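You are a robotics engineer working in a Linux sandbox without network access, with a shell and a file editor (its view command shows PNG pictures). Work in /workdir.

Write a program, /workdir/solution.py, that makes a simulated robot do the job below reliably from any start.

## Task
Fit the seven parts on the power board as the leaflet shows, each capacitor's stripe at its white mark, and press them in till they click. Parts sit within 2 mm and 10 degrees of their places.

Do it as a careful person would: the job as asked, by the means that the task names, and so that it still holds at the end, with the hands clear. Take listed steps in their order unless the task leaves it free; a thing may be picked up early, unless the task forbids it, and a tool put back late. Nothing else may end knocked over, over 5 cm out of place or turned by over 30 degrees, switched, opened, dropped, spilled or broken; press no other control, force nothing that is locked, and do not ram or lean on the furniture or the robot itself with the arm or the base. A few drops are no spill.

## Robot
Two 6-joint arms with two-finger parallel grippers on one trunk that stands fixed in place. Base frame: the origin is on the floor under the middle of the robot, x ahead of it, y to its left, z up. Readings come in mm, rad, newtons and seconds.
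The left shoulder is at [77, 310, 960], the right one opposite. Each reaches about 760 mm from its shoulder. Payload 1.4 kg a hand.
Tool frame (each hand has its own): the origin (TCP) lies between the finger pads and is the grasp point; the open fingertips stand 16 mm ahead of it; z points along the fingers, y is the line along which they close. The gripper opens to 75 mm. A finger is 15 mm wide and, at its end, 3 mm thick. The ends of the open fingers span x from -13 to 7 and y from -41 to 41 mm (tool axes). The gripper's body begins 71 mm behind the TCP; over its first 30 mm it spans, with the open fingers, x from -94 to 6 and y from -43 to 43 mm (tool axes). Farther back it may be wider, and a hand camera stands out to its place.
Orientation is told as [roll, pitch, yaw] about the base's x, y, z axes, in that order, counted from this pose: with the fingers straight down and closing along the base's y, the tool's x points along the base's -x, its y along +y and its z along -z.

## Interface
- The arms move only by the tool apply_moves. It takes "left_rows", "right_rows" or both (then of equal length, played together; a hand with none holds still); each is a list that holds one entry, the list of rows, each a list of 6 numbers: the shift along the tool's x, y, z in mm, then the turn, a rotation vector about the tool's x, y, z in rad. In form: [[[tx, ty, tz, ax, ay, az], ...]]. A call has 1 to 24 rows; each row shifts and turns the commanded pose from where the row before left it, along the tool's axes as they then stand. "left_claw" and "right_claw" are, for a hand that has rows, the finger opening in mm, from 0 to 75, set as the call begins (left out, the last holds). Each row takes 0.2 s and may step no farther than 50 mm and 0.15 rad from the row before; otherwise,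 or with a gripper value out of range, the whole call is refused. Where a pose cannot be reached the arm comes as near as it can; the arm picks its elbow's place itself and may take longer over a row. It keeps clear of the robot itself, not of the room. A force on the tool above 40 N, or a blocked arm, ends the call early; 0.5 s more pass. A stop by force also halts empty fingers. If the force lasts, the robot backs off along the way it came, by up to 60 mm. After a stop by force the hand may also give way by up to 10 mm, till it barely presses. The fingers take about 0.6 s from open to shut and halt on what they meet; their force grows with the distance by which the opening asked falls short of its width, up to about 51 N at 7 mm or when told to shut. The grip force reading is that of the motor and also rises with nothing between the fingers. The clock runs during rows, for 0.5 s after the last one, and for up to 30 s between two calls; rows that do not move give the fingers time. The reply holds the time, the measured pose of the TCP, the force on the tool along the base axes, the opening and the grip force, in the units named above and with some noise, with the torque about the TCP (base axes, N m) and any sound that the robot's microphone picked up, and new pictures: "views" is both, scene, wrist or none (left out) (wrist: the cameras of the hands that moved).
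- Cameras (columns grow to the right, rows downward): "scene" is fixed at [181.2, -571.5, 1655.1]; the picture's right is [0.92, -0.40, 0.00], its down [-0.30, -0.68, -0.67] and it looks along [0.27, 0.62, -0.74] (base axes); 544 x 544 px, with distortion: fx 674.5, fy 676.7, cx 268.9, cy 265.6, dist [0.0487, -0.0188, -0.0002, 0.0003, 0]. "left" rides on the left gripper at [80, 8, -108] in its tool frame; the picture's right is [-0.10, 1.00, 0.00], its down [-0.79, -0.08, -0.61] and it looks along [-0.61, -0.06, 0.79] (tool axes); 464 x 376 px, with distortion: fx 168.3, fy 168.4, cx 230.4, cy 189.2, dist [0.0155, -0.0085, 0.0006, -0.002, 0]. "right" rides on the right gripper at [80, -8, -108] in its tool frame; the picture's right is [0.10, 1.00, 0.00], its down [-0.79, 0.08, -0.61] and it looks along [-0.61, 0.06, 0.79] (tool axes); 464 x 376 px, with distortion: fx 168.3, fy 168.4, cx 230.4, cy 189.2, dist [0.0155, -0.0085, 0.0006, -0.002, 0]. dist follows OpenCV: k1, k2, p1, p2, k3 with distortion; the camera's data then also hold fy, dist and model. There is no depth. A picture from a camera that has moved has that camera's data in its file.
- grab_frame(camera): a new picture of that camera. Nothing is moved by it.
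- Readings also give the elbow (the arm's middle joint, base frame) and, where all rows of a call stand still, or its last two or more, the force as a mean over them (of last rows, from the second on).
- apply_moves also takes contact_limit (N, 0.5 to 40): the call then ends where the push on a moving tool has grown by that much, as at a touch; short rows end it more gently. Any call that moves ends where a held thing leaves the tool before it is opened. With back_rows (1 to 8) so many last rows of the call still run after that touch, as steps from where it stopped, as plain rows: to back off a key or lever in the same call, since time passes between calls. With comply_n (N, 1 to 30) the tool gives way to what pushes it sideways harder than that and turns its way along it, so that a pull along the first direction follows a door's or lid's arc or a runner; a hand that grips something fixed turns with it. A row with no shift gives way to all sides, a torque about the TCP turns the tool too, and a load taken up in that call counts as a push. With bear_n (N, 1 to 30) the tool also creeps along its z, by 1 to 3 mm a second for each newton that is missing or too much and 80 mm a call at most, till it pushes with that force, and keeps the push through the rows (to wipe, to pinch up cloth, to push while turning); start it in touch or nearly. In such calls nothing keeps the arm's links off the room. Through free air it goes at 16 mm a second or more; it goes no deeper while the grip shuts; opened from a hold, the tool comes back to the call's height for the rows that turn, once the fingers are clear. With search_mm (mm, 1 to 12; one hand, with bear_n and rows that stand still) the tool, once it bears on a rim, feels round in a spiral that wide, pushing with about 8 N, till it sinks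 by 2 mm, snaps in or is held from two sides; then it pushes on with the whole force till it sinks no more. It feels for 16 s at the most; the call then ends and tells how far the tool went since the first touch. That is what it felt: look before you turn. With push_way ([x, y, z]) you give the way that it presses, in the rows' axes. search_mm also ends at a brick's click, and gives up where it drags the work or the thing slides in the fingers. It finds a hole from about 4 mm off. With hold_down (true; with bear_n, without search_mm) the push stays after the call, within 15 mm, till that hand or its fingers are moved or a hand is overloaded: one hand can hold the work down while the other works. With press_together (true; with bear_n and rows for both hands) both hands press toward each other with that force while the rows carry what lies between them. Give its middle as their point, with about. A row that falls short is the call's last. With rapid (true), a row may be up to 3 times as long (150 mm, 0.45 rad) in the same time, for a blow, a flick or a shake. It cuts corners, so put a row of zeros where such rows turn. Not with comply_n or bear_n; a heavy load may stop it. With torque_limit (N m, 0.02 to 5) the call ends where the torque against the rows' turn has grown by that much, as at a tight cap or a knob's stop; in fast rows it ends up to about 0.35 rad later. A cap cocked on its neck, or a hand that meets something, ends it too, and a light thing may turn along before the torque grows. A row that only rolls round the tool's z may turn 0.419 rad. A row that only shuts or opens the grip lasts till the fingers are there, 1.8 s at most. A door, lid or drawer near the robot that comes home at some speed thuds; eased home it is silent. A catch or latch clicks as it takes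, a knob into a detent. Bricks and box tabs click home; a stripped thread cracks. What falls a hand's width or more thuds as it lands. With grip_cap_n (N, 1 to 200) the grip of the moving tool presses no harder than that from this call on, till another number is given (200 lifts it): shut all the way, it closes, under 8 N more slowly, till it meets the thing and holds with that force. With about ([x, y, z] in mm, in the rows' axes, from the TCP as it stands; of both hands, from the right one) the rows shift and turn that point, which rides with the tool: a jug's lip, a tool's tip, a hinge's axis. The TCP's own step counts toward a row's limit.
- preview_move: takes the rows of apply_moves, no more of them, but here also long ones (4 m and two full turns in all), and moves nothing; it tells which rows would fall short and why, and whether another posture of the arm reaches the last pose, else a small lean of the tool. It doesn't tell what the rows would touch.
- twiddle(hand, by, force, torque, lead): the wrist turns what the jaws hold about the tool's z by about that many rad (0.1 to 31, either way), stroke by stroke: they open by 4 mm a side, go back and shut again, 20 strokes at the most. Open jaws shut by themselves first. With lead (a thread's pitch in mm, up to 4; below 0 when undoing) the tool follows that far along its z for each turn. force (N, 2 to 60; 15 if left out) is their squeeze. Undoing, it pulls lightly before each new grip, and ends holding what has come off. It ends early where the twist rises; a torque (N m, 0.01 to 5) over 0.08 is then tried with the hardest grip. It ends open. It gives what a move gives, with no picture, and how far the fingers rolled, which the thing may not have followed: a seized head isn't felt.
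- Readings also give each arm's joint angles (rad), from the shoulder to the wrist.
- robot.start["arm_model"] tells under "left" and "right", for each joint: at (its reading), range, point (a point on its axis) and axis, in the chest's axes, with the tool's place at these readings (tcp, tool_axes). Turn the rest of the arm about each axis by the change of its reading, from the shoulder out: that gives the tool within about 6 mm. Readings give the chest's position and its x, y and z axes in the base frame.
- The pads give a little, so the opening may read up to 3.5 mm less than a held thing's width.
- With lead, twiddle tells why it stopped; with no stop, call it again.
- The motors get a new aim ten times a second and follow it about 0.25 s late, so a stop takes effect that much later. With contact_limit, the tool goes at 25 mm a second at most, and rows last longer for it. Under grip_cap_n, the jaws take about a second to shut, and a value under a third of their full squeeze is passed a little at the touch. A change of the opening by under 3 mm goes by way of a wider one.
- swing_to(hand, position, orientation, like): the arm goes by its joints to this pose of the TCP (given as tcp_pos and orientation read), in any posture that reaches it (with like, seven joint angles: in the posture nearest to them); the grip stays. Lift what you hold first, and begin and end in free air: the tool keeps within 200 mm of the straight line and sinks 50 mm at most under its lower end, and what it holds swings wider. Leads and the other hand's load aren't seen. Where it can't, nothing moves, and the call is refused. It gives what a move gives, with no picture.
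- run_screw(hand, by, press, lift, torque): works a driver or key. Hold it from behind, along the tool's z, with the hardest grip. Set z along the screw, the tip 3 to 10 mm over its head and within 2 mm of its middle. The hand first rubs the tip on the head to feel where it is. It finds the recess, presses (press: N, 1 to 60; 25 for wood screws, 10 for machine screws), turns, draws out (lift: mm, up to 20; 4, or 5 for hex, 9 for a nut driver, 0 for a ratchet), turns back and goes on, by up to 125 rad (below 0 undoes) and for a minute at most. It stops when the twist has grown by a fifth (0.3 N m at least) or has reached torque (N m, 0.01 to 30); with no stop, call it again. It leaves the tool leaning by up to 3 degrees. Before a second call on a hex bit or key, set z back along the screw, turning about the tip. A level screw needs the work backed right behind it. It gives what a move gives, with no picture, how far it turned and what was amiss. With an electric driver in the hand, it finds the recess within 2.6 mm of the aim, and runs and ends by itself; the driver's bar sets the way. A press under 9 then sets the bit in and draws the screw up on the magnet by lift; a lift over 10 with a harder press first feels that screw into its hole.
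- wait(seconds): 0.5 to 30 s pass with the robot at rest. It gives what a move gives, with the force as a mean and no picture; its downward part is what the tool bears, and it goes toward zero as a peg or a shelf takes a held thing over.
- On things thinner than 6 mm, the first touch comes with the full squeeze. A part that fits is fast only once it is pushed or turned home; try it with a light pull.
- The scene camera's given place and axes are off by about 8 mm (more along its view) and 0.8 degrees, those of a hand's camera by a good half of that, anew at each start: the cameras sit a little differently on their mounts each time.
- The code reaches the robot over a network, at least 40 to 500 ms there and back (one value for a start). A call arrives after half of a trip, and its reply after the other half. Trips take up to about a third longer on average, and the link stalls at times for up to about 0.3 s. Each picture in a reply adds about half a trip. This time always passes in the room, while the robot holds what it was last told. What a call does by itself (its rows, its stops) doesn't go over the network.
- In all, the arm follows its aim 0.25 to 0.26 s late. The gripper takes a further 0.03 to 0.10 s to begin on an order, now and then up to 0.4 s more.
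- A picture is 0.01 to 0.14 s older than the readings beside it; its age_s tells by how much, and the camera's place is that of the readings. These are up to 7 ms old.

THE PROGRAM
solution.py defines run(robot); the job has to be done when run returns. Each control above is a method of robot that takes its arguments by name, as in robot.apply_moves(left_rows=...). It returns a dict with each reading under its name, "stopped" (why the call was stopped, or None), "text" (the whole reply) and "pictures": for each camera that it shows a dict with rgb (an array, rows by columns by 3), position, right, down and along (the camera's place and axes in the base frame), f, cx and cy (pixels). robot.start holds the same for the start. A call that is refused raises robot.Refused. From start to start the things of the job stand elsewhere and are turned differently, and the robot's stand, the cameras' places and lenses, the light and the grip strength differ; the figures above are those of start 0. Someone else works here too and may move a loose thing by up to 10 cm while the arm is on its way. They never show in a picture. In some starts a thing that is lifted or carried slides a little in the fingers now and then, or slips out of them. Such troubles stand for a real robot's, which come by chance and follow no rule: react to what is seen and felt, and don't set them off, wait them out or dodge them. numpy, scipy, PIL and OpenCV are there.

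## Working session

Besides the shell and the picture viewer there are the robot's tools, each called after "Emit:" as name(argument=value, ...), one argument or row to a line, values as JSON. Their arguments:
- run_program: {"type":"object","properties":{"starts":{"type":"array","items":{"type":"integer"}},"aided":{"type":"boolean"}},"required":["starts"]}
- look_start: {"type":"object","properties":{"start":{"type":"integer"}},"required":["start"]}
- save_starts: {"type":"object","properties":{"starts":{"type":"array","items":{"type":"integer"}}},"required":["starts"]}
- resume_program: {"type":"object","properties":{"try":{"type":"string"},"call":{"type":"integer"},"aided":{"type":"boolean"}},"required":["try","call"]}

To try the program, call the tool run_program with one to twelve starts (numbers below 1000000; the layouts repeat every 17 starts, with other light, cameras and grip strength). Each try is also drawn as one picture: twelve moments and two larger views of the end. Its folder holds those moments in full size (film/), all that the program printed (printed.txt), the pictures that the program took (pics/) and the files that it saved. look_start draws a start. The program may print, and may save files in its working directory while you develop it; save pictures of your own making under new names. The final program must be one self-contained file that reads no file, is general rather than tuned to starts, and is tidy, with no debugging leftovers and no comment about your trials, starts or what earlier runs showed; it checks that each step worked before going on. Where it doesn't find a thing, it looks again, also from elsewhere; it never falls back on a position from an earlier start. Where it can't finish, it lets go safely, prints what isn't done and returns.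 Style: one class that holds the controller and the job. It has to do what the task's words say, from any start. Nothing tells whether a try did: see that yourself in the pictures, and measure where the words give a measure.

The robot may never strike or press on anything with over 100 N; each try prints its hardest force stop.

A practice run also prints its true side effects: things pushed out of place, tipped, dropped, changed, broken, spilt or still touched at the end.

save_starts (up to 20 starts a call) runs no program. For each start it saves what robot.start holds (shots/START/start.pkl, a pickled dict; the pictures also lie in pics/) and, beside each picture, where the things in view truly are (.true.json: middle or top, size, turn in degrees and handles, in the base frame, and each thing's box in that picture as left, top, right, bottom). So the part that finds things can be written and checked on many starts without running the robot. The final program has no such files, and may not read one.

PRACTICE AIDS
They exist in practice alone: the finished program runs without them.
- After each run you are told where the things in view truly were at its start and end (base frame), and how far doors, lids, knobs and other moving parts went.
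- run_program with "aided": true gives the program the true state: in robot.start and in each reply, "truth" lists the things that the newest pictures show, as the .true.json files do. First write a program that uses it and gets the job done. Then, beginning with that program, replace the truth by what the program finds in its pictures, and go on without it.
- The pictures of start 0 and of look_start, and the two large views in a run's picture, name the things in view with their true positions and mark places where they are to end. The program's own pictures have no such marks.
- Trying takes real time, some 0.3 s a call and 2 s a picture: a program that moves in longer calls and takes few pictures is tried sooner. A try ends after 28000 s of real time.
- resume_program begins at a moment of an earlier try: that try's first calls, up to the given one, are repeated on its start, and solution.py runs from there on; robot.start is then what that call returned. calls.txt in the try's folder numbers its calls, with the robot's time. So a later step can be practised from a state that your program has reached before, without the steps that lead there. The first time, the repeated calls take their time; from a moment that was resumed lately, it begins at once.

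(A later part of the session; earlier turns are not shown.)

```bash
cd /workdir; cat src/50_rig.py src/60_plan.py
```

```text
class Mishap(Exception):
    """A step that didn't work."""


class Moved(Mishap):
    """A part isn't where it was seen."""


class BoardFitter:
    """The arms' controller and the job."""

    def __init__(self, robot):
        self.robot = robot
        self.reply = robot.start
        self.lens = {name: make_lens(picture) for name, picture in robot.start["pictures"].items()}
        self.command = {hand: self.read_pose(hand) for hand in SIDE}
        self.mount = {hand: inv(self.command[hand]) @ camera_pose(robot.start["pictures"][hand]) for hand in SIDE}
        self.joints = {hand: self.read_joints(hand) for hand in SIDE}
        self.slack = {hand: np.zeros(6) for hand in SIDE}
        self.unknowns = {hand: USUAL.copy() for hand in SIDE}
        self.claw = {hand: 75.0 for hand in SIDE}
        self.trail = {hand: [] for hand in SIDE}
        self.board = None
        self.sightings = []
        self.heard = []
        self.prepare_job()

    # ------------------------------------------------------------ readings

    def read_pose(self, hand):
        rotation = Rotation.from_euler("xyz", self.reply[hand + "_orientation"]).as_matrix()
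        return pose(rotation @ DOWN, self.reply[hand + "_tcp_pos"])

    def read_joints(self, hand):
        q, side = np.delete(self.reply[hand + "_joint angles"], 2), SIDE[hand]
        q = np.array([-side * q[0], q[1], q[2], q[3], side * (q[4] - math.pi / 2), side * q[5]])
        finer = inverse(hand, self.read_pose(hand), -0.2)
        return finer if finer is not None and abs(finer - q).max() < 0.01 else q

    def force(self, hand):
        return np.array(self.reply[hand + "_ft_force"])

    def opening(self, hand):
        return self.reply[hand + "_grip_width"]

    def tool(self, hand):
        """Where the tool truly is."""
        return true_pose(hand, self.unknowns[hand], self.joints[hand], self.slack[hand])

    def joints_for(self, hand, target, margin=0.02):
        """The motor angles that truly bring the tool to target; None if it is out of reach."""
        q = inverse(hand, inv(base_error(hand, self.unknowns[hand])) @ target, -0.1)
        if q is None:
            return None
        q = q - joint_error(hand, self.unknowns[hand], q, self.slack[hand])
        return q if leeway(q) >= margin else None

    def rough_joints(self, hand, targets):
        return solve(hand, inv(base_error(hand, self.unknowns[hand])) @ targets) - self.unknowns[hand][:6]

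    def absorb(self, reply, ways=()):
        """Takes in a reply, and follows the play in the joints along the ways that they were told to go."""
        self.reply = reply
        self.heard += re.findall("snap|click|pop", " ".join(re.findall("heard.*", reply["text"].lower())))
        if "heard" in reply["text"]: self.log("~~", re.findall("heard.*", reply["text"]))  #DBG
        for hand in SIDE:
            motor, passed = self.joints[hand], []
            for q in dict(ways).get(hand, [])[:-1]:
                motor = np.clip(motor, q - DEAD_BAND, q + DEAD_BAND)
                passed.append(motor)
            for q in passed + [self.read_joints(hand)]:
                self.slack[hand] = np.clip(self.slack[hand] + (q - self.joints[hand]) / PLAY, -1, 1)
                self.joints[hand] = q

    # ------------------------------------------------------------ motion

    def drive(self, ways, rest=1, claws=(), views=None, **options):
        """Sends the hands through lists of commanded joint angles. Tells whether they went all the way."""
        self.claw.update(claws)
        length = max(len(way) for way in ways.values()) + rest
        frames = {}
        for hand, way in ways.items():
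            frames[hand] = [self.command[hand]]
            for q in way:
                frames[hand] += line(frames[hand][-1], forward(hand, q), 49.0, 0.149)
            length = max(length, len(frames[hand]) - 1 + rest)
        for way in frames.values():
            way += [way[-1]] * (length + 1 - len(way))
        for first in range(0, length, 24):
            order, told = dict(options), {}
            for hand, way in frames.items():
                part = way[first:first + 25]
                order[hand + "_rows"] = [[twist_of(inv(a) @ b).tolist() for a, b in zip(part, part[1:])]]
                order[hand + "_claw"] = float(self.claw[hand])
                told[hand] = [q for q in (inverse(hand, frame, -0.2) for frame in part[1:]) if q is not None]
            if views and first + 24 >= length:
                order["views"] = views
            reply = self.robot.apply_moves(**order)
            self.absorb(reply, () if reply["stopped"] else told)
            for hand, way in frames.items():
                part = way[first:first + 25]
                self.command[hand] = self.stopped_at(hand, part) if reply["stopped"] else part[-1]
            short = "out of reach" in reply["text"]
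            if short or reply["stopped"]: self.log("!! drive", extra(self))  #DBG
            if short:
                for hand in frames:
                    self.let_rest(hand)
            self.check_loads()
            if short or reply["stopped"]:
                return False
        return True

    def check_loads(self):
        for hand, held in self.held.items():
            if held and self.opening(hand) < held.width - 6:
                self.held[hand], held.part.last_seen = None, self.tool(hand)[:3, 3]
                raise Mishap(f"the {held.part.kind.name} slipped out of the {hand} hand")

    def let_rest(self, hand):
        """Makes the measured pose the commanded one, so that the arm stops pressing."""
        self.command[hand] = self.read_pose(hand)
        try:
            self.absorb(self.robot.swing_to(hand=hand, position=self.reply[hand + "_tcp_pos"],
                                            orientation=self.reply[hand + "_orientation"],
                                            like=self.reply[hand + "_joint angles"]))
        except self.robot.Refused as refusal:
            print(f"The {hand} arm can't be eased: {refusal}")

    def stopped_at(self, hand, frames):
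        """The commanded pose after a stop: on the way of the rows, as far along as the tool got."""
        if "is now the measured one" in self.reply["text"]:
            return self.read_pose(hand)
        way = frames[:1] + [step for a, b in zip(frames, frames[1:]) for step in line(a, b, 0.5, 0.005)]
        reached = inv(self.read_pose(hand))
        return min(way, key=lambda frame: norm(twist_of(reached @ frame) * (1, 1, 1, 50, 50, 50)))

    def against_friction(self, hand, way, lead=0.0):
        """Commands for a way of motor angles: each joint is led by as much as its friction holds it back."""
        commands, last = [], self.joints[hand]
        for q in way:
            commands.append(np.clip(q + DEAD_BAND * np.clip((q - last) / 0.002, -1, 1) + lead, LOWEST, HIGHEST))
            last = q
        return commands

    def joints_near(self, hand, frame):
        """Motor angles for a tool pose, or for one a little nearer to the shoulder if it is too far."""
        inward = unit((ROOT[hand] - frame[:3, 3]) * (1, 1, 0))
        for back in range(0, 60, 2):
            q = self.joints_for(hand, pose(None, back * inward) @ frame, -0.1)
            if q is not None and q[2] > 0.45:
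                return np.clip(q, LOWEST + 0.01, HIGHEST - 0.01)
        raise Mishap(f"the {hand} hand can't reach its aim")

    def straight(self, hand, target, step=9.0, **options):
        """Takes the tool straight to target, or as near to it as the arm reaches."""
        way = [self.joints_near(hand, frame) for frame in line(self.tool(hand), target, step, 0.1)]
        if not self.drive({hand: self.against_friction(hand, way)}, **options):
            raise Mishap(f"the {hand} hand was stopped")

    def lift(self, hand, **options):
        self.straight(hand, shift(z=HOVER) @ self.tool(hand), **options)

    def withdraw(self, hand, **options):
        self.straight(hand, self.tool(hand) @ shift(z=-STAND_OFF), **options)

    def approach(self, hand, target, back, lead=0.0, tries=3):
        """Brings the tool to target from the place that lies by back from it. Gives the lead that this takes.

        The joints stick and slip alike each time, so a miss is made up for by backing off and coming again."""
        for _ in range(tries):
            start, end = (self.joints_near(hand, frame) for frame in (pose(None, back) @ target, target))
            way = joint_line(hand, self.joints[hand], start, 12.0, 0.1) + list(np.linspace(start, end, 4)[1:])
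            if not self.drive({hand: self.against_friction(hand, way, lead)}):
                raise Mishap(f"the {hand} hand was stopped")
            miss = end - self.joints[hand]
            self.log("  approach", hand, deg6(twist_of(inv(target) @ self.tool(hand))), np.rint(miss * 1e3), self.force(hand))  #DBG
            lead = lead + np.clip(miss, -0.01, 0.01)
            if norm(self.tool(hand)[:3, 3] - target[:3, 3]) < 1.2:
                break
        return lead

    def pushing(self, hand, q, point, force):
        """The command with which the arm, standing at q, presses with this force at a point."""
        return q + jacobian(hand, q, point)[:3].T @ force / STIFFNESS

    def set_claw(self, hand, width, rest=3, **options):
        self.drive({hand: []}, rest, {hand: width}, **options)

    # ------------------------------------------------------------ pictures and calibration

    def view(self, hand, picture):
        rgb = picture["rgb"]
        self.white[hand] = white_of(rgb, self.white[hand])
        return Record(hand=hand, rgb=rgb, lens=self.lens[hand], q=self.joints[hand], slack=self.slack[hand],
                      opening=self.opening(hand), on_board=None, white=self.white[hand], offset=np.zeros(3),
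                      other=inv(self.tool(hand)) @ self.tool(OTHER[hand]), other_opening=self.opening(OTHER[hand]))

    def look(self, hand):
        picture = self.reply.get("pictures", {}).pop(hand, None)
        if picture is None:
            picture = self.robot.grab_frame(camera=hand)["pictures"][hand]
        return self.view(hand, picture)

    def eye(self, hand):
        """The camera's true pose on the tool."""
        return self.mount[hand] @ twist(self.unknowns[hand][24:])

    def camera(self, view):
        """The camera's pose as the calibrated arm tells it."""
        return true_pose(view.hand, self.unknowns[view.hand], view.q, view.slack) @ self.eye(view.hand)

    def match_print(self, view, search=0, hidden=None):
        """Finds the board's print in a view. Gives the camera's pose over it, with its spread; None if it isn't seen."""
        red = view.rgb[:, :, 0].astype(np.float32) / 255
        dark = (view.rgb[:, :, 1] < max(75, 0.26 * view.white[1])).astype(np.uint8)
        dark = cv2.dilate(cv2.morphologyEx(dark, cv2.MORPH_OPEN, np.ones((5, 5))), np.ones((7, 7))) > 0
        camera = inv(self.board) @ self.camera(view)
        if search:
            spans = np.arange(-(search // 15), search // 15 + 1)
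            camera = search_print(view.lens, camera, red, search, spans * 3 * DEG, np.clip(spans[::2], -1, 1) * 10)
        found = align_print(view.lens, camera, red, dark if hidden is None else dark | hidden,
                            (4, 2, 1.2, 0.7) if search else (2.5, 1.2, 0.7))
        self.log("sight", view.hand, found and (found[2], twist_of(inv(self.camera(view)) @ self.board @ found[0])))  #DBG
        if found is None or found[2] < 0.6:
            return None
        return Record(hand=view.hand, q=view.q, slack=view.slack, on_board=found[0], spread=found[1])

    def sight_board(self, view, search=0, hidden=None):
        """Tells whether a view shows the board's print, and calibrates the arms by it."""
        seen = self.match_print(view, search, hidden)
        if seen:
            view.on_board = seen.on_board
            self.sightings.append(seen)
            self.calibrate()
        return bool(seen)

    def calibrate(self):
        """Fits both arms' unknowns and the board's place to all sightings of the board and the fingers."""
        for _ in range(2):
            normal, pull = np.diag(np.r_[1e-4, 1e-4, 1.0, 1 / SPREAD ** 2, 1 / SPREAD ** 2]), np.zeros(63)
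            slot = {"left": np.s_[3:33], "right": np.s_[33:]}
            for hand in SIDE:
                pull[slot[hand]] = (USUAL - self.unknowns[hand]) / SPREAD ** 2
            for seen in self.sightings:
                hand, camera = seen.hand, self.camera(seen)
                local = np.kron(np.eye(2), camera[:3, :3].T)

                def about(centre):
                    return local @ np.block([[np.eye(3), skew(centre - camera[:3, 3])], [np.zeros((3, 3)), np.eye(3)]])

                by_joint = local @ jacobian(hand, seen.q, camera[:3, 3])
                slopes = np.zeros((6, 63))
                slopes[:, :3] = -about(self.board[:3, 3])[:, (0, 1, 5)]
                slopes[:, slot[hand]] = np.c_[by_joint, by_joint * gravity_torque(hand, seen.q),
                                              by_joint * seen.slack, about(ROOT[hand]), np.eye(6)]
                noise = by_joint * (7e-4, 4e-4, 6e-4, 1e-3, 1e-3, 1e-3)
                weight = inv(seen.spread + noise @ noise.T + np.diag([0.02] * 3 + [1e-7] * 3))
                miss = twist_of(inv(camera) @ self.board @ seen.on_board)
                if len(self.sightings) > 8:
                    weight /= max(1.0, miss @ weight @ miss / 30)
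                normal += slopes.T @ weight @ slopes
                pull += slopes.T @ weight @ miss
            step = np.linalg.solve(normal, pull)
            self.board = pose(rot_z(step[2]) @ self.board[:3, :3], self.board[:3, 3] + (step[0], step[1], 0))
            for hand in SIDE:
                self.unknowns[hand] = self.unknowns[hand] + step[slot[hand]]

    # ------------------------------------------------------------ keeping clear

    def stance(self, hand, q=None, opening=None, load=None):
        """The room that an arm takes up, with the part that it holds (load: the part and its pose in the hand)."""
        q = self.joints[hand] if q is None else q
        opening = round(self.claw_width(hand) if opening is None else opening)
        tool = true_pose(hand, self.unknowns[hand], q, self.slack[hand])
        load = self.held[hand] if load is None else load
        balls, radii = arm_balls(hand, q)
        return Record(hand=hand, tool=tool, back=inv(tool), opening=opening, balls=balls, radii=radii,
                      points=carry(tool, hand_points(hand, opening)),
                      load=carry(tool @ load.grip, load.part.kind.points) if load else np.zeros((0, 3)))

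    def claw_width(self, hand):
        return self.opening(hand) if self.held[hand] else self.claw[hand]

    def fixed_gap(self, points):
        """Distance of points from the table and the fixtures."""
        return np.min([points[..., 2] - TABLE_Z] + [box_distance(points @ box.back[:3, :3].T + box.back[:3, 3], box.half)
                                                    for box in self.fixtures.values()], 0)

    def parts_near(self, places, skip=None):
        return [part for part in self.parts if part.pose is not None and part is not skip
                and norm(part.pose[:3, 3] - places, axis=-1).min() < 200]

    def hand_gaps(self, hand, tools, opening, skip=None, body_margin=0.0):
        """Distance of a hand, in each of a stack of poses, from all that lies and stands about."""
        body = carry(tools, body_points(hand, opening))
        gaps = [self.fixed_gap(carry(tools, finger_points(opening))), self.fixed_gap(body) - body_margin,
                body[..., 0] - TRUNK_X]
        for part in self.parts_near(tools[:, :3, 3], skip):
            local = carry(inv(tools) @ part.pose, part.kind.points)
            gaps += [finger_distance(local, opening), body_distance(local, hand, opening) - body_margin]
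        return np.hstack(gaps).min(1)

    def room_gap(self, stance):
        """Distance of an arm and its load from all that lies and stands about."""
        gaps = [self.hand_gaps(stance.hand, stance.tool[None], stance.opening), self.fixed_gap(stance.balls) - stance.radii]
        if len(stance.load):
            gaps += [self.fixed_gap(stance.load)] + [part_distance(part.kind, carry(inv(part.pose), stance.load))
                                                     for part in self.parts_near(stance.tool[:3, 3])]
        return np.hstack(gaps).min()

    @staticmethod
    def arms_gap(a, b, hands=True):
        """Distance between the two arms; that between their hands may be left out."""
        gap = (norm(a.balls[:, None] - b.balls, axis=2) - a.radii[:, None] - b.radii).min()
        for one, two in ((a, b), (b, a)):
            points = np.vstack([one.points, one.load]) if hands else one.points[:0]
            radii = np.r_[np.zeros(len(points)), one.radii]
            local = carry(two.back, np.vstack([points, one.balls]))
            near = norm(local - (-20, 0, -80), axis=1) < 260
            if near.any():
                gap = min(gap, (hand_distance(local[near], two.hand, two.opening) - radii[near]).min())
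        return gap

    def gap(self, hand, q, other=None):
        stance = self.stance(hand, q)
        return min(self.room_gap(stance), self.arms_gap(stance, other or self.stance(OTHER[hand])))

    def route(self, hand, goal, margin=22.0):
        """A way of motor angles to goal that keeps clear of everything; None if none is found."""
        other, start = self.stance(OTHER[hand]), self.joints[hand]
        ends = [(forward(hand, q)[:3, 3], min(self.gap(hand, q, other), 25.0) - 3) for q in (start, goal)]

        def clear(a, b):
            for q in joint_line(hand, a, b, 20.0, 0.12):
                place = forward(hand, q)[:3, 3]
                if self.gap(hand, q, other) < min([margin] + [gap + 0.15 * norm(place - end) for end, gap in ends]):
                    return False
            return True

        def eased(q, height, back):
            frame = forward(hand, q)
            return inverse(hand, shift(z=height) @ frame @ shift(z=-back), 0.03)

        def ways():
            yield []
            for height, back in ((40, 20), (0, 70), (100, 30)):
                first, last = eased(start, height, back), eased(goal, height, back)
                for via in ([first], [last], [first, last], [first, self.rest_joints[hand], last]):
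                    yield [q for q in via if q is not None]
            yield self.trail[hand]
            yield self.trail[hand] + [self.rest_joints[hand]]
            chance = np.random.default_rng(0)
            for _ in range(60):
                middle = start + (goal - start) * chance.uniform(0.2, 0.8) + chance.normal(0, 0.35, 6) - (0, 0.2, 0, 0, 0, 0)
                yield [np.clip(middle, LOWEST + 0.05, HIGHEST - 0.05)]

        for via in ways():
            stops = [start] + via + [goal]
            if all(clear(a, b) for a, b in zip(stops, stops[1:])):
                return [q for a, b in zip(stops, stops[1:]) for q in joint_line(hand, a, b, 36.0, 0.12)]
        return None

    def follow(self, hand, goal, way, rest, **options):
        start, way = self.joints[hand], way or self.route(hand, goal, 11.0)
        if way is None or not self.drive({hand: self.against_friction(hand, way)}, rest, **options):
            self.shunned[hand].append(goal)
            raise Mishap(f"the {hand} arm has no clear way")
        self.trail[hand] = way[-2::-1] + [start]

    def travel(self, hand, goal, rest=2, **options):
        """Takes an arm to the motor angles goal by a clear way; the other arm makes way if its hand is empty."""
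        idle = not self.held[OTHER[hand]]
        crowded = idle and self.arms_gap(self.stance(hand, goal), self.stance(OTHER[hand])) < 70
        way = None if crowded else self.route(hand, goal)
        if way is None and idle:
            self.park(OTHER[hand])
            way = self.route(hand, goal)
        self.follow(hand, goal, way, rest, **options)

    def park(self, hand):
        goal = self.rest_joints[hand]
        if abs(self.joints[hand] - goal).max() > 0.1:
            self.follow(hand, goal, self.route(hand, goal), 0)

    # ------------------------------------------------------------ choosing where to look from

    def sight_gap(self, start, end, stances, reach):
        """How near hands come to the line of sight, from the camera to within reach of its end."""
        length = norm(end - start)
        points = start + unit(end - start) * np.arange(30, max(length - reach, 31), 4)[:, None]
        return min(hand_distance(carry(s.back, points), s.hand, s.opening).min() for s in stances)

    def joints_to_see(self, hand, aim, margin=0.06):
        """Motor angles that bring the camera to the place of aim, with the tool along its axes."""
        return self.joints_for(hand, aim @ pose(None, -self.eye(hand)[:3, 3]), margin)

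    def viewpoint(self, hand, target, cost, distances, elevations, reach=10.0, margin=15.0):
        """Motor angles for a free view of target. cost rates the camera's place; None if there is no view."""
        other, options = self.stance(OTHER[hand]), []
        turns = np.array(list(itertools.product((22, 34, 12), (0, -25, 25), (0, -45, 45, -90, 90))))
        penalties = abs(turns - (22, 0, 0)) @ (1 / 100, 1 / 150, 1 / 400)
        ahead = inv(aimed_camera(np.zeros(3), 0, 0, 0, 37.6, 0, 0))
        turns = np.array([ahead @ aimed_camera(np.zeros(3), 0, 0, 0, *angles) for angles in turns])
        for way in itertools.product(distances, elevations, range(-150, 151, 15)):
            aim = aimed_camera(target, *way, 37.6, 0, 0)
            rating = cost(aim[:3, 3])
            if rating is not None and self.sight_gap(aim[:3, 3], target, [other], reach) > 2:
                tools = aim @ turns @ pose(None, -self.eye(hand)[:3, 3])
                q = self.rough_joints(hand, tools)
                totals = rating + penalties + 0.08 * abs(q - self.joints[hand]).max(1)
                usable = (leeway(q) > 0.05) & (tools[:, 2, 3] > TABLE_Z + TIP_Z + margin)
                options += zip(totals[usable], tools[usable])
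        options.sort(key=lambda option: option[0])
        opening, shut_off = round(self.claw_width(hand)), list(self.shunned[hand])
        for first in range(0, len(options), 100):
            tools = np.array([tool for _, tool in options[first:first + 100]])
            fingers = carry(other.back @ tools, finger_points(opening)[::3])
            tools = tools[hand_distance(fingers, other.hand, other.opening).min(1) > margin]
            for tool in tools[self.hand_gaps(hand, tools, opening) > margin] if len(tools) else ():
                q = self.joints_for(hand, tool)
                stance = None if q is None else self.stance(hand, q)
                if (stance and self.arms_gap(stance, other) > margin and self.room_gap(stance) > margin
                        and self.sight_gap((tool @ self.eye(hand))[:3, 3], target, [stance], 0) > 6
                        and len(shut_off) < len(self.shunned[hand]) + 4 and all(abs(q - old).max() > 0.3 for old in shut_off)):
                    if self.route(hand, q):
                        return q
                    shut_off.append(q)
        return None
```

```bash
cd /workdir; cat src/68_choose.py src/35_grasp.py
```

```text
    # ------------------------------------------------------------ choosing grasps

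    def posture_costs(self, hand, tools, far):
        """Rates a stack of tool poses that are reached from the poses far; inf where the arm can't take them."""
        q, before = self.rough_joints(hand, tools), self.rough_joints(hand, far)
        margin, elbow = np.minimum(leeway(q), leeway(before)), np.minimum(q, before)[:, 2]
        costs = 0.05 / np.maximum(margin, 0.01) + 0.1 / np.maximum(elbow - 0.3, 0.01)
        for failed in self.shunned[hand]:
            costs += 3 * np.exp(-((q - failed) ** 2).sum(1) / 0.2)
        return np.where((margin > 0.065) & (elbow > 0.5), costs, np.inf)

    def grasp_costs(self, hand, frame, grasps, room, back, skip=None):
        """Rates grasps on a part at frame, with the fingers open by room; inf where they can't be taken.

        The tool must also be able to stand back by that shift, or along its own axis if back is a number."""
        tools = frame @ grasps["tool"]
        lean = np.arccos(np.clip(-tools[:, 2, 2], -1, 1))
        costs = self.posture_costs(hand, tools, tools @ shift(z=-back) if np.isscalar(back) else pose(None, back) @ tools)
        tips = carry(tools, np.array([(FLAT_X, 0, TIP_Z), (FINGER_BACK[-1], 0, TIP_Z)]))
        costs[(lean > 57 * DEG) | (self.fixed_gap(tips).min(1) < -0.3)] = np.inf
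        costs += (lean / (45 * DEG)) ** 2 + 40 / grasps["area"]
        tested, gaps = self.some_of(costs, 2500), np.full(len(grasps), -1.0)
        for width in np.unique(grasps["width"][tested]):
            some = tested[grasps["width"][tested] == width]
            gaps[some] = self.hand_gaps(hand, tools[some], round(width + room), skip, BODY_MARGIN)
        return costs + np.where(gaps > -0.3, 3 / np.maximum(gaps, 1.2) + 3 * np.maximum(1.2 - gaps, 0), np.inf)

    def pick_options(self, part, hand, frame):
        """The grasps by which a hand can pick a part up from this pose, and their costs."""
        kind, up = part.kind, frame[2, :3]
        if kind.round and abs(up[2]) < 0.9:
            grasps = spun(self.grasps[kind.name], [math.atan2(up[0], -up[1])])
        else:
            grasps = self.all_grasps(kind)
        upward = up @ grasps["tool"][:, :3, :3]
        some = (upward[:, 2] < -0.5) & (abs(upward[:, 1]) < 0.65)
        costs = self.grasp_costs(hand, frame, grasps[some], APPROACH_ROOM, STAND_OFF, part) + (upward[some, 1] / 0.3) ** 2
        return grasps[some][costs < np.inf], costs[costs < np.inf]

    def seats(self, part):
        """The poses, in the board's frame, in which a part sits right."""
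        return [shift(*part.place) @ pose(rot_z(spin)) for spin in (0, math.pi)[:1 + part.kind.half_turn]]

    def seat_costs(self, part, hand, grasps):
        """Rates grasps for setting a part into the board, for each of its seats."""
        kind, tools = part.kind, grasps["tool"]
        offset = (grasps["centre"] - kind.tips.mean(0)) * (1, 1, 0)
        lever = norm(np.cross(offset, tools[:, :3, 1]), axis=1)
        extra = (lever / 4) ** 2 + kind.round * (1 + tools[:, 1, 0]) * 0.6
        return np.array([self.grasp_costs(hand, self.board @ seat, grasps, RELEASE_ROOM, HOVER * UP, part) + extra
                         for seat in self.seats(part)])

    def some_of(self, costs, count, spread=1.5):
        """Numbers of some of the options that can be taken; the cheaper are the likelier."""
        chosen = np.argsort(costs - spread * self.chance.gumbel(size=len(costs)))[:count]
        return chosen[costs[chosen] < np.inf]

    def all_grasps(self, kind):
        grasps = self.grasps[kind.name]
        return spun(grasps, np.arange(0, 180, 22.5) * DEG) if kind.round else grasps

    def seat_options(self, part, hand, count):
        """Some of the grasps by which a hand can set a part into the board, and their costs."""
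        grasps = self.all_grasps(part.kind)
        grasps = grasps[grasps["tool"][:, 2, 2] < -0.5]
        costs = self.seat_costs(part, hand, grasps).min(0)
        some = self.some_of(costs, count)
        return grasps[some], costs[some]

    def passing_costs(self, hand, give, takes):
        return passing_costs(hand, give, takes, self.eye(OTHER[hand])[:3, 3])

    def aloft_costs(self, hand, tools):
        """Rates tool poses for work in the air: low over the table, so that a part that drops doesn't go far."""
        corners = carry(tools, np.vstack([hand_boxes(hand, 0)[0], (0, 0, TIP_Z), -WRIST_TO_TCP]))
        spare = np.minimum(corners[..., 2] - BOARD_Z - 45, corners[..., 0] - TRUNK_X - 15) - (45, 35, 15, 20, 5, 45)
        costs = self.posture_costs(hand, tools, tools @ shift(z=-STAND_OFF)) + (tools[:, 2, 3] - BOARD_Z - 60) / 150
        return np.where(spare.min(1) > 0, costs, np.inf)

    def aloft_poses(self, hand):
        """Tool poses between the robot and the board, turned every way, with their costs."""
        costs = self.aloft_costs(hand, self.aloft)
        return self.aloft[costs < np.inf], costs[costs < np.inf]

    def meeting(self, hand, poses, across, opening):
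        """The best of a hand's poses for meeting the other hand, which is to stand at across from it."""
        tools, costs = poses
        costs = costs + self.aloft_costs(OTHER[hand], tools @ across)
        for k in np.argsort(costs)[:8]:
            aims = [(hand, tools[k])] + [(OTHER[hand], tools[k] @ across @ shift(z=-back)) for back in (0, STAND_OFF)]
            joints = [self.joints_for(*aim) for aim in aims]
            if costs[k] == np.inf or any(q is None for q in joints):
                continue
            giver, *takers = (self.stance(arm, q, opening) for (arm, _), q in zip(aims, joints))
            if (min(self.room_gap(stance) for stance in (giver, *takers)) > 20
                    and min(self.arms_gap(giver, taker, hands=False) for taker in takers) > 30):
                return Record(cost=costs[k], joints=joints[0])
        return None

    def best_pass(self, part, hand, gives, costs, passes):
        """The cheapest plan to pass a part on from one of the grasps gives and into the board; None if there is none."""
        some_gives = self.some_of(costs, 120 if passes == 1 else 20)
        gives, costs, count = gives[some_gives], costs[some_gives], min(PAIRS // len(some_gives), 3000)
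        if passes == 1:
            takes, later = self.seat_options(part, OTHER[hand], count)
        else:
            takes = self.chance.choice(self.all_grasps(part.kind), count)
            later = 40 / takes["area"]
        totals = costs[:, None] + [self.passing_costs(hand, give, takes) for give in gives] + later + passes * PASSING
        if passes == 2:
            some, (ends, last) = self.some_of(totals.min(0), 120, 0.5), self.seat_options(part, hand, 200)
            onward = [np.min(last + self.passing_costs(OTHER[hand], take, ends), initial=np.inf) for take in takes[some]]
            takes, totals = takes[some], totals[:, some] + onward
        poses, plans, tried = self.aloft_poses(hand), [], []
        for flat in np.argsort(totals, None)[:600]:
            number, take, cost = flat // len(takes), takes[flat % len(takes)], totals.flat[flat]
            if cost == np.inf or len(tried) > 60 or any(plan.cost < cost + 1.5 for plan in plans):
                break
            across = inv(gives[number]["tool"]) @ take["tool"]
            if all(norm(across[:3, :3] - old) > 0.3 for old in tried):
                tried.append(across[:3, :3])
                meeting = self.meeting(hand, poses, across, take["width"] + APPROACH_ROOM)
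                if meeting:
                    plans.append(Record(cost=cost + meeting.cost, hand=hand, number=some_gives[number], take=take,
                                        joints=meeting.joints, seat=None))
        return min(plans, key=lambda plan: plan.cost, default=None)

    def plan(self, part, options, may_lay_down):
        """The cheapest way of a part into the board; options tells for each hand the grasps it may begin with.

        The plan names the hand, the grasp's number and what comes next: the seat, the other hand's grasp, or
        neither, if the part is first to be laid down where it is easier to get at."""
        options, plans = {hand: some for hand, some in options.items() if len(some[0])}, []
        for hand, (grasps, costs) in options.items():
            totals = costs + self.seat_costs(part, hand, grasps)
            seat, number = np.unravel_index(totals.argmin(), totals.shape)
            plans.append(Record(cost=totals.min(), hand=hand, number=number, take=None, seat=self.seats(part)[seat]))
            if may_lay_down:
                plans.append(Record(cost=costs.min() + LAYING_DOWN + 4 * part.laid_down, hand=hand,
                                    number=costs.argmin(), take=None, seat=None))
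        for passes in (1, 2):
            for hand, (grasps, costs) in sorted(options.items(), key=lambda option: option[1][1].min()):
                if all(plan.cost > costs.min() + 2 + passes * (PASSING + 3) for plan in plans):
                    plans += filter(None, [self.best_pass(part, hand, grasps, costs, passes)])
        return min((plan for plan in plans if plan.cost < np.inf), key=lambda plan: plan.cost, default=None)

    def laying_options(self, hand, on_pins=False):
        """Poses on the free table in which a hand can lay down what it holds, and their costs."""
        held = self.held[hand]
        kind, grasp = held.part.kind, grasp_of(held.part.kind, held.grip)
        ground = map_points(TABLE_Z + 40)[::12, ::12]
        spare = cv2.distanceTransform(self.open_table.astype(np.uint8), cv2.DIST_L2, 3)[::12, ::12] * MAP_STEP
        for box in self.fixtures.values():
            spare = np.minimum(spare, box_distance(carry(box.back, ground), box.half + (0, 0, 40)))
        for part in self.parts_near(ground):
            spare = np.minimum(spare, norm(ground - part.pose[:3, 3], axis=2) - 25)
        free = (spare > 30) & (abs(ground[..., 0] - 390) < 130) & (abs(ground[..., 1]) < 420)
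        places, roomy = ground[free], 40 / spare[free]
        ways = np.cross(UP, held.grip[1, :3]) * np.array([[1], [-1]]) if kind.round else kind.rests[1:]
        frames, costs = [], []
        for way, yaw, drop in itertools.product([*ways] + [UP] * on_pins, range(0, 360, 30), (1, 5, 12)):
            rotation = rot_z(yaw * DEG) @ turn_between(unit(way), UP)
            origin = -rotation @ kind.middle * (1, 1, 0) + (drop - 40 - (kind.points @ rotation[2]).min()) * UP
            for k in self.some_of(roomy, 8):
                frames.append(pose(rotation, places[k] + origin))
                costs.append(roomy[k] + 0.4 * drop + 2 * (angle_between(way, held.upward) > 20 * DEG))
        if not frames:
            raise Mishap("there is no free place on the table")
        frames = np.array(frames)
        return frames, costs + self.grasp_costs(hand, frames, np.tile(grasp, len(frames)), RELEASE_ROOM, HOVER * UP)

    def best_laying(self, hand):
        """The pose in which to lay a part down so that it is easiest to get into the board from there."""
        part = self.held[hand].part
        frames, costs = self.laying_options(hand)
        some, options, origins = self.some_of(costs, 16, 0.6), {}, {}
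        if not len(some):
            raise Mishap(f"the {hand} hand can't lay the {part.kind.name} down")
        for picker in SIDE:
            picks = [self.pick_options(part, picker, frames[k]) for k in some]
            origins[picker] = np.repeat(some, [len(grasps) for grasps, _ in picks])
            options[picker] = np.hstack([grasps for grasps, _ in picks]), np.hstack([c for _, c in picks]) + costs[origins[picker]]
        plan = self.plan(part, options, False)
        return frames[origins[plan.hand][plan.number] if plan else costs.argmin()]

# ---------------------------------------------------------------- grasps

GRASP = np.dtype([("tool", float, (4, 4)), ("width", float), ("area", float), ("centre", float, 3)])
APPROACH_ROOM, RELEASE_ROOM = 14.0, 8.0
BODY_MARGIN, HANDS_MARGIN = 7.0, 18.0
STAND_OFF, HOVER = 34.0, 45.0
PASSING, LAYING_DOWN, PAIRS = 1.5, 11.5, 24000
SETBACKS = 8
SIDES = np.array([unit(way) for way in itertools.product((-2, -1, 0, 1, 2), repeat=3) if 2 in np.abs(way)])


def grasps_of(kind):
    """The ways to grip a part: the tool's pose in its frame, the opening, the area held and that area's centre."""
    found = []
    for hold, side, angle in itertools.product(kind.pinches, (1, -1), range(0, 360, 15)):
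        across, along = side * hold.way, turn(hold.way * angle * DEG) @ np.roll(hold.way, 1)
        axes, middle = np.c_[np.cross(across, along), across, along], hold.spots.mean(0)
        spots, points = (hold.spots - middle) @ axes, (kind.points - middle) @ axes
        wider = points[abs(points[:, 1]) > hold.width / 2 + 0.7]
        x, z = (grid.reshape(-1, 1) for grid in np.meshgrid(np.arange(-15.5, 18, 1.5), np.arange(-27, 0.1, 1.5)))
        held = pad_share(spots[:, 0] - x, spots[:, 2] - z)
        free = (off_pad(wider[:, 0] - x, wider[:, 2] - z) > 1.5).all(1)
        for k in np.flatnonzero(free & (held.sum(1) > max(14, kind.radius - 2))):
            found.append((pose(axes, middle + axes @ (x[k, 0], 0, z[k, 0])), hold.width, held[k].sum(),
                          held[k] @ hold.spots / held[k].sum()))
    return np.array(found, GRASP)


def spun(grasps, angles):
    """The grasps, turned about the part's own axis by each of the angles."""
    result = np.tile(grasps, (len(angles), 1))
    for row, angle in zip(result, angles):
        row["tool"], row["centre"] = pose(rot_z(angle)) @ row["tool"], row["centre"] @ rot_z(angle).T
    return result.ravel()


def pinch_of(kind, grip):
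    return max(kind.pinches, key=lambda hold: abs(hold.way @ grip[1, :3]))


def grasp_of(kind, grip):
    """The grasp that a part's pose in the hand amounts to."""
    hold = pinch_of(kind, grip)
    x, _, z = carry(grip, hold.spots).T
    held = pad_share(x, z) + 1e-6
    return np.array((inv(grip), hold.width, held.sum(), held @ hold.spots / held.sum()), GRASP)


def centred(kind, grip):
    """A part's pose in the hand, once the fingers have brought it to their middle and squared it up."""
    way, centre = pinch_of(kind, grip).way, grasp_of(kind, grip)["centre"]
    if kind.round:
        way, centre = grip[1, :3] * (1, 1, 0), centre * UP
    way, centre = grip[:3, :3] @ way, carry(grip, centre)
    return pose(turn_between(way, (0, np.sign(way[1]), 0)), centre * (1, 0, 1)) @ pose(None, -centre) @ grip


def followed(kind, tool, old, new):
    """A tool's pose, moved along with a part from old to new; a round part's spin doesn't count."""
    if kind.round:
        new = pose(turn_between(old[:3, 2], new[:3, 2]) @ old[:3, :3], new[:3, 3])
    return new @ inv(old) @ tool


def passing_costs(hand, give, takes, eye):
    """Rates the other hand's grasps on a part that hand holds by the grasp give; inf where the hands would meet.

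    eye is the place of the other hand's camera on its tool: it should see the part, and not against the hand."""
    costs, width = np.full(len(takes), np.inf), round(float(give["width"]))
    for opening in np.unique(takes["width"]):
        some, opening = np.flatnonzero(takes["width"] == opening), round(opening)
        across = inv(give["tool"]) @ takes["tool"][some]
        giving, taking = (hand, width, RELEASE_ROOM / 2), (OTHER[hand], opening, APPROACH_ROOM / 2 - 2)
        tips = finger_points(*taking[1:]).reshape(4, 4, -1, 3)[::3, ::2, -5:].reshape(-1, 3)
        clear = finger_distance(carry(across, tips), *giving[1:]).min(1) > 2
        some, across, gaps = some[clear], across[clear], []
        for frames, one, two in ((across, taking, giving), (inv(across), giving, taking)):
            fingers, body = carry(frames, finger_points(*one[1:])), carry(frames, body_points(*one[:2]))
            gaps += [finger_distance(fingers, *two[1:]),
                     body_distance(np.hstack([fingers[:, ::5], body]), *two[:2]) - HANDS_MARGIN]
        gaps = np.hstack(gaps).min(1)
        centre = carry(inv(give["tool"]), takes["centre"][some])
        ray = centre - carry(across, eye[None])[:, 0]
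        sight = centre[:, None] + ray[:, None] * np.r_[-0.7:-0.05:0.05, 0.15:1:0.1][:, None]
        blocked = np.clip(1 - hand_distance(sight, hand, width) / 8, 0, 1)
        costs[some] = (np.where(gaps > 2, 9 / np.maximum(gaps, 1), np.inf)
                       + 2 * blocked[:, :13].max(1) + 0.7 * blocked[:, 13:].max(1))
    return costs
```

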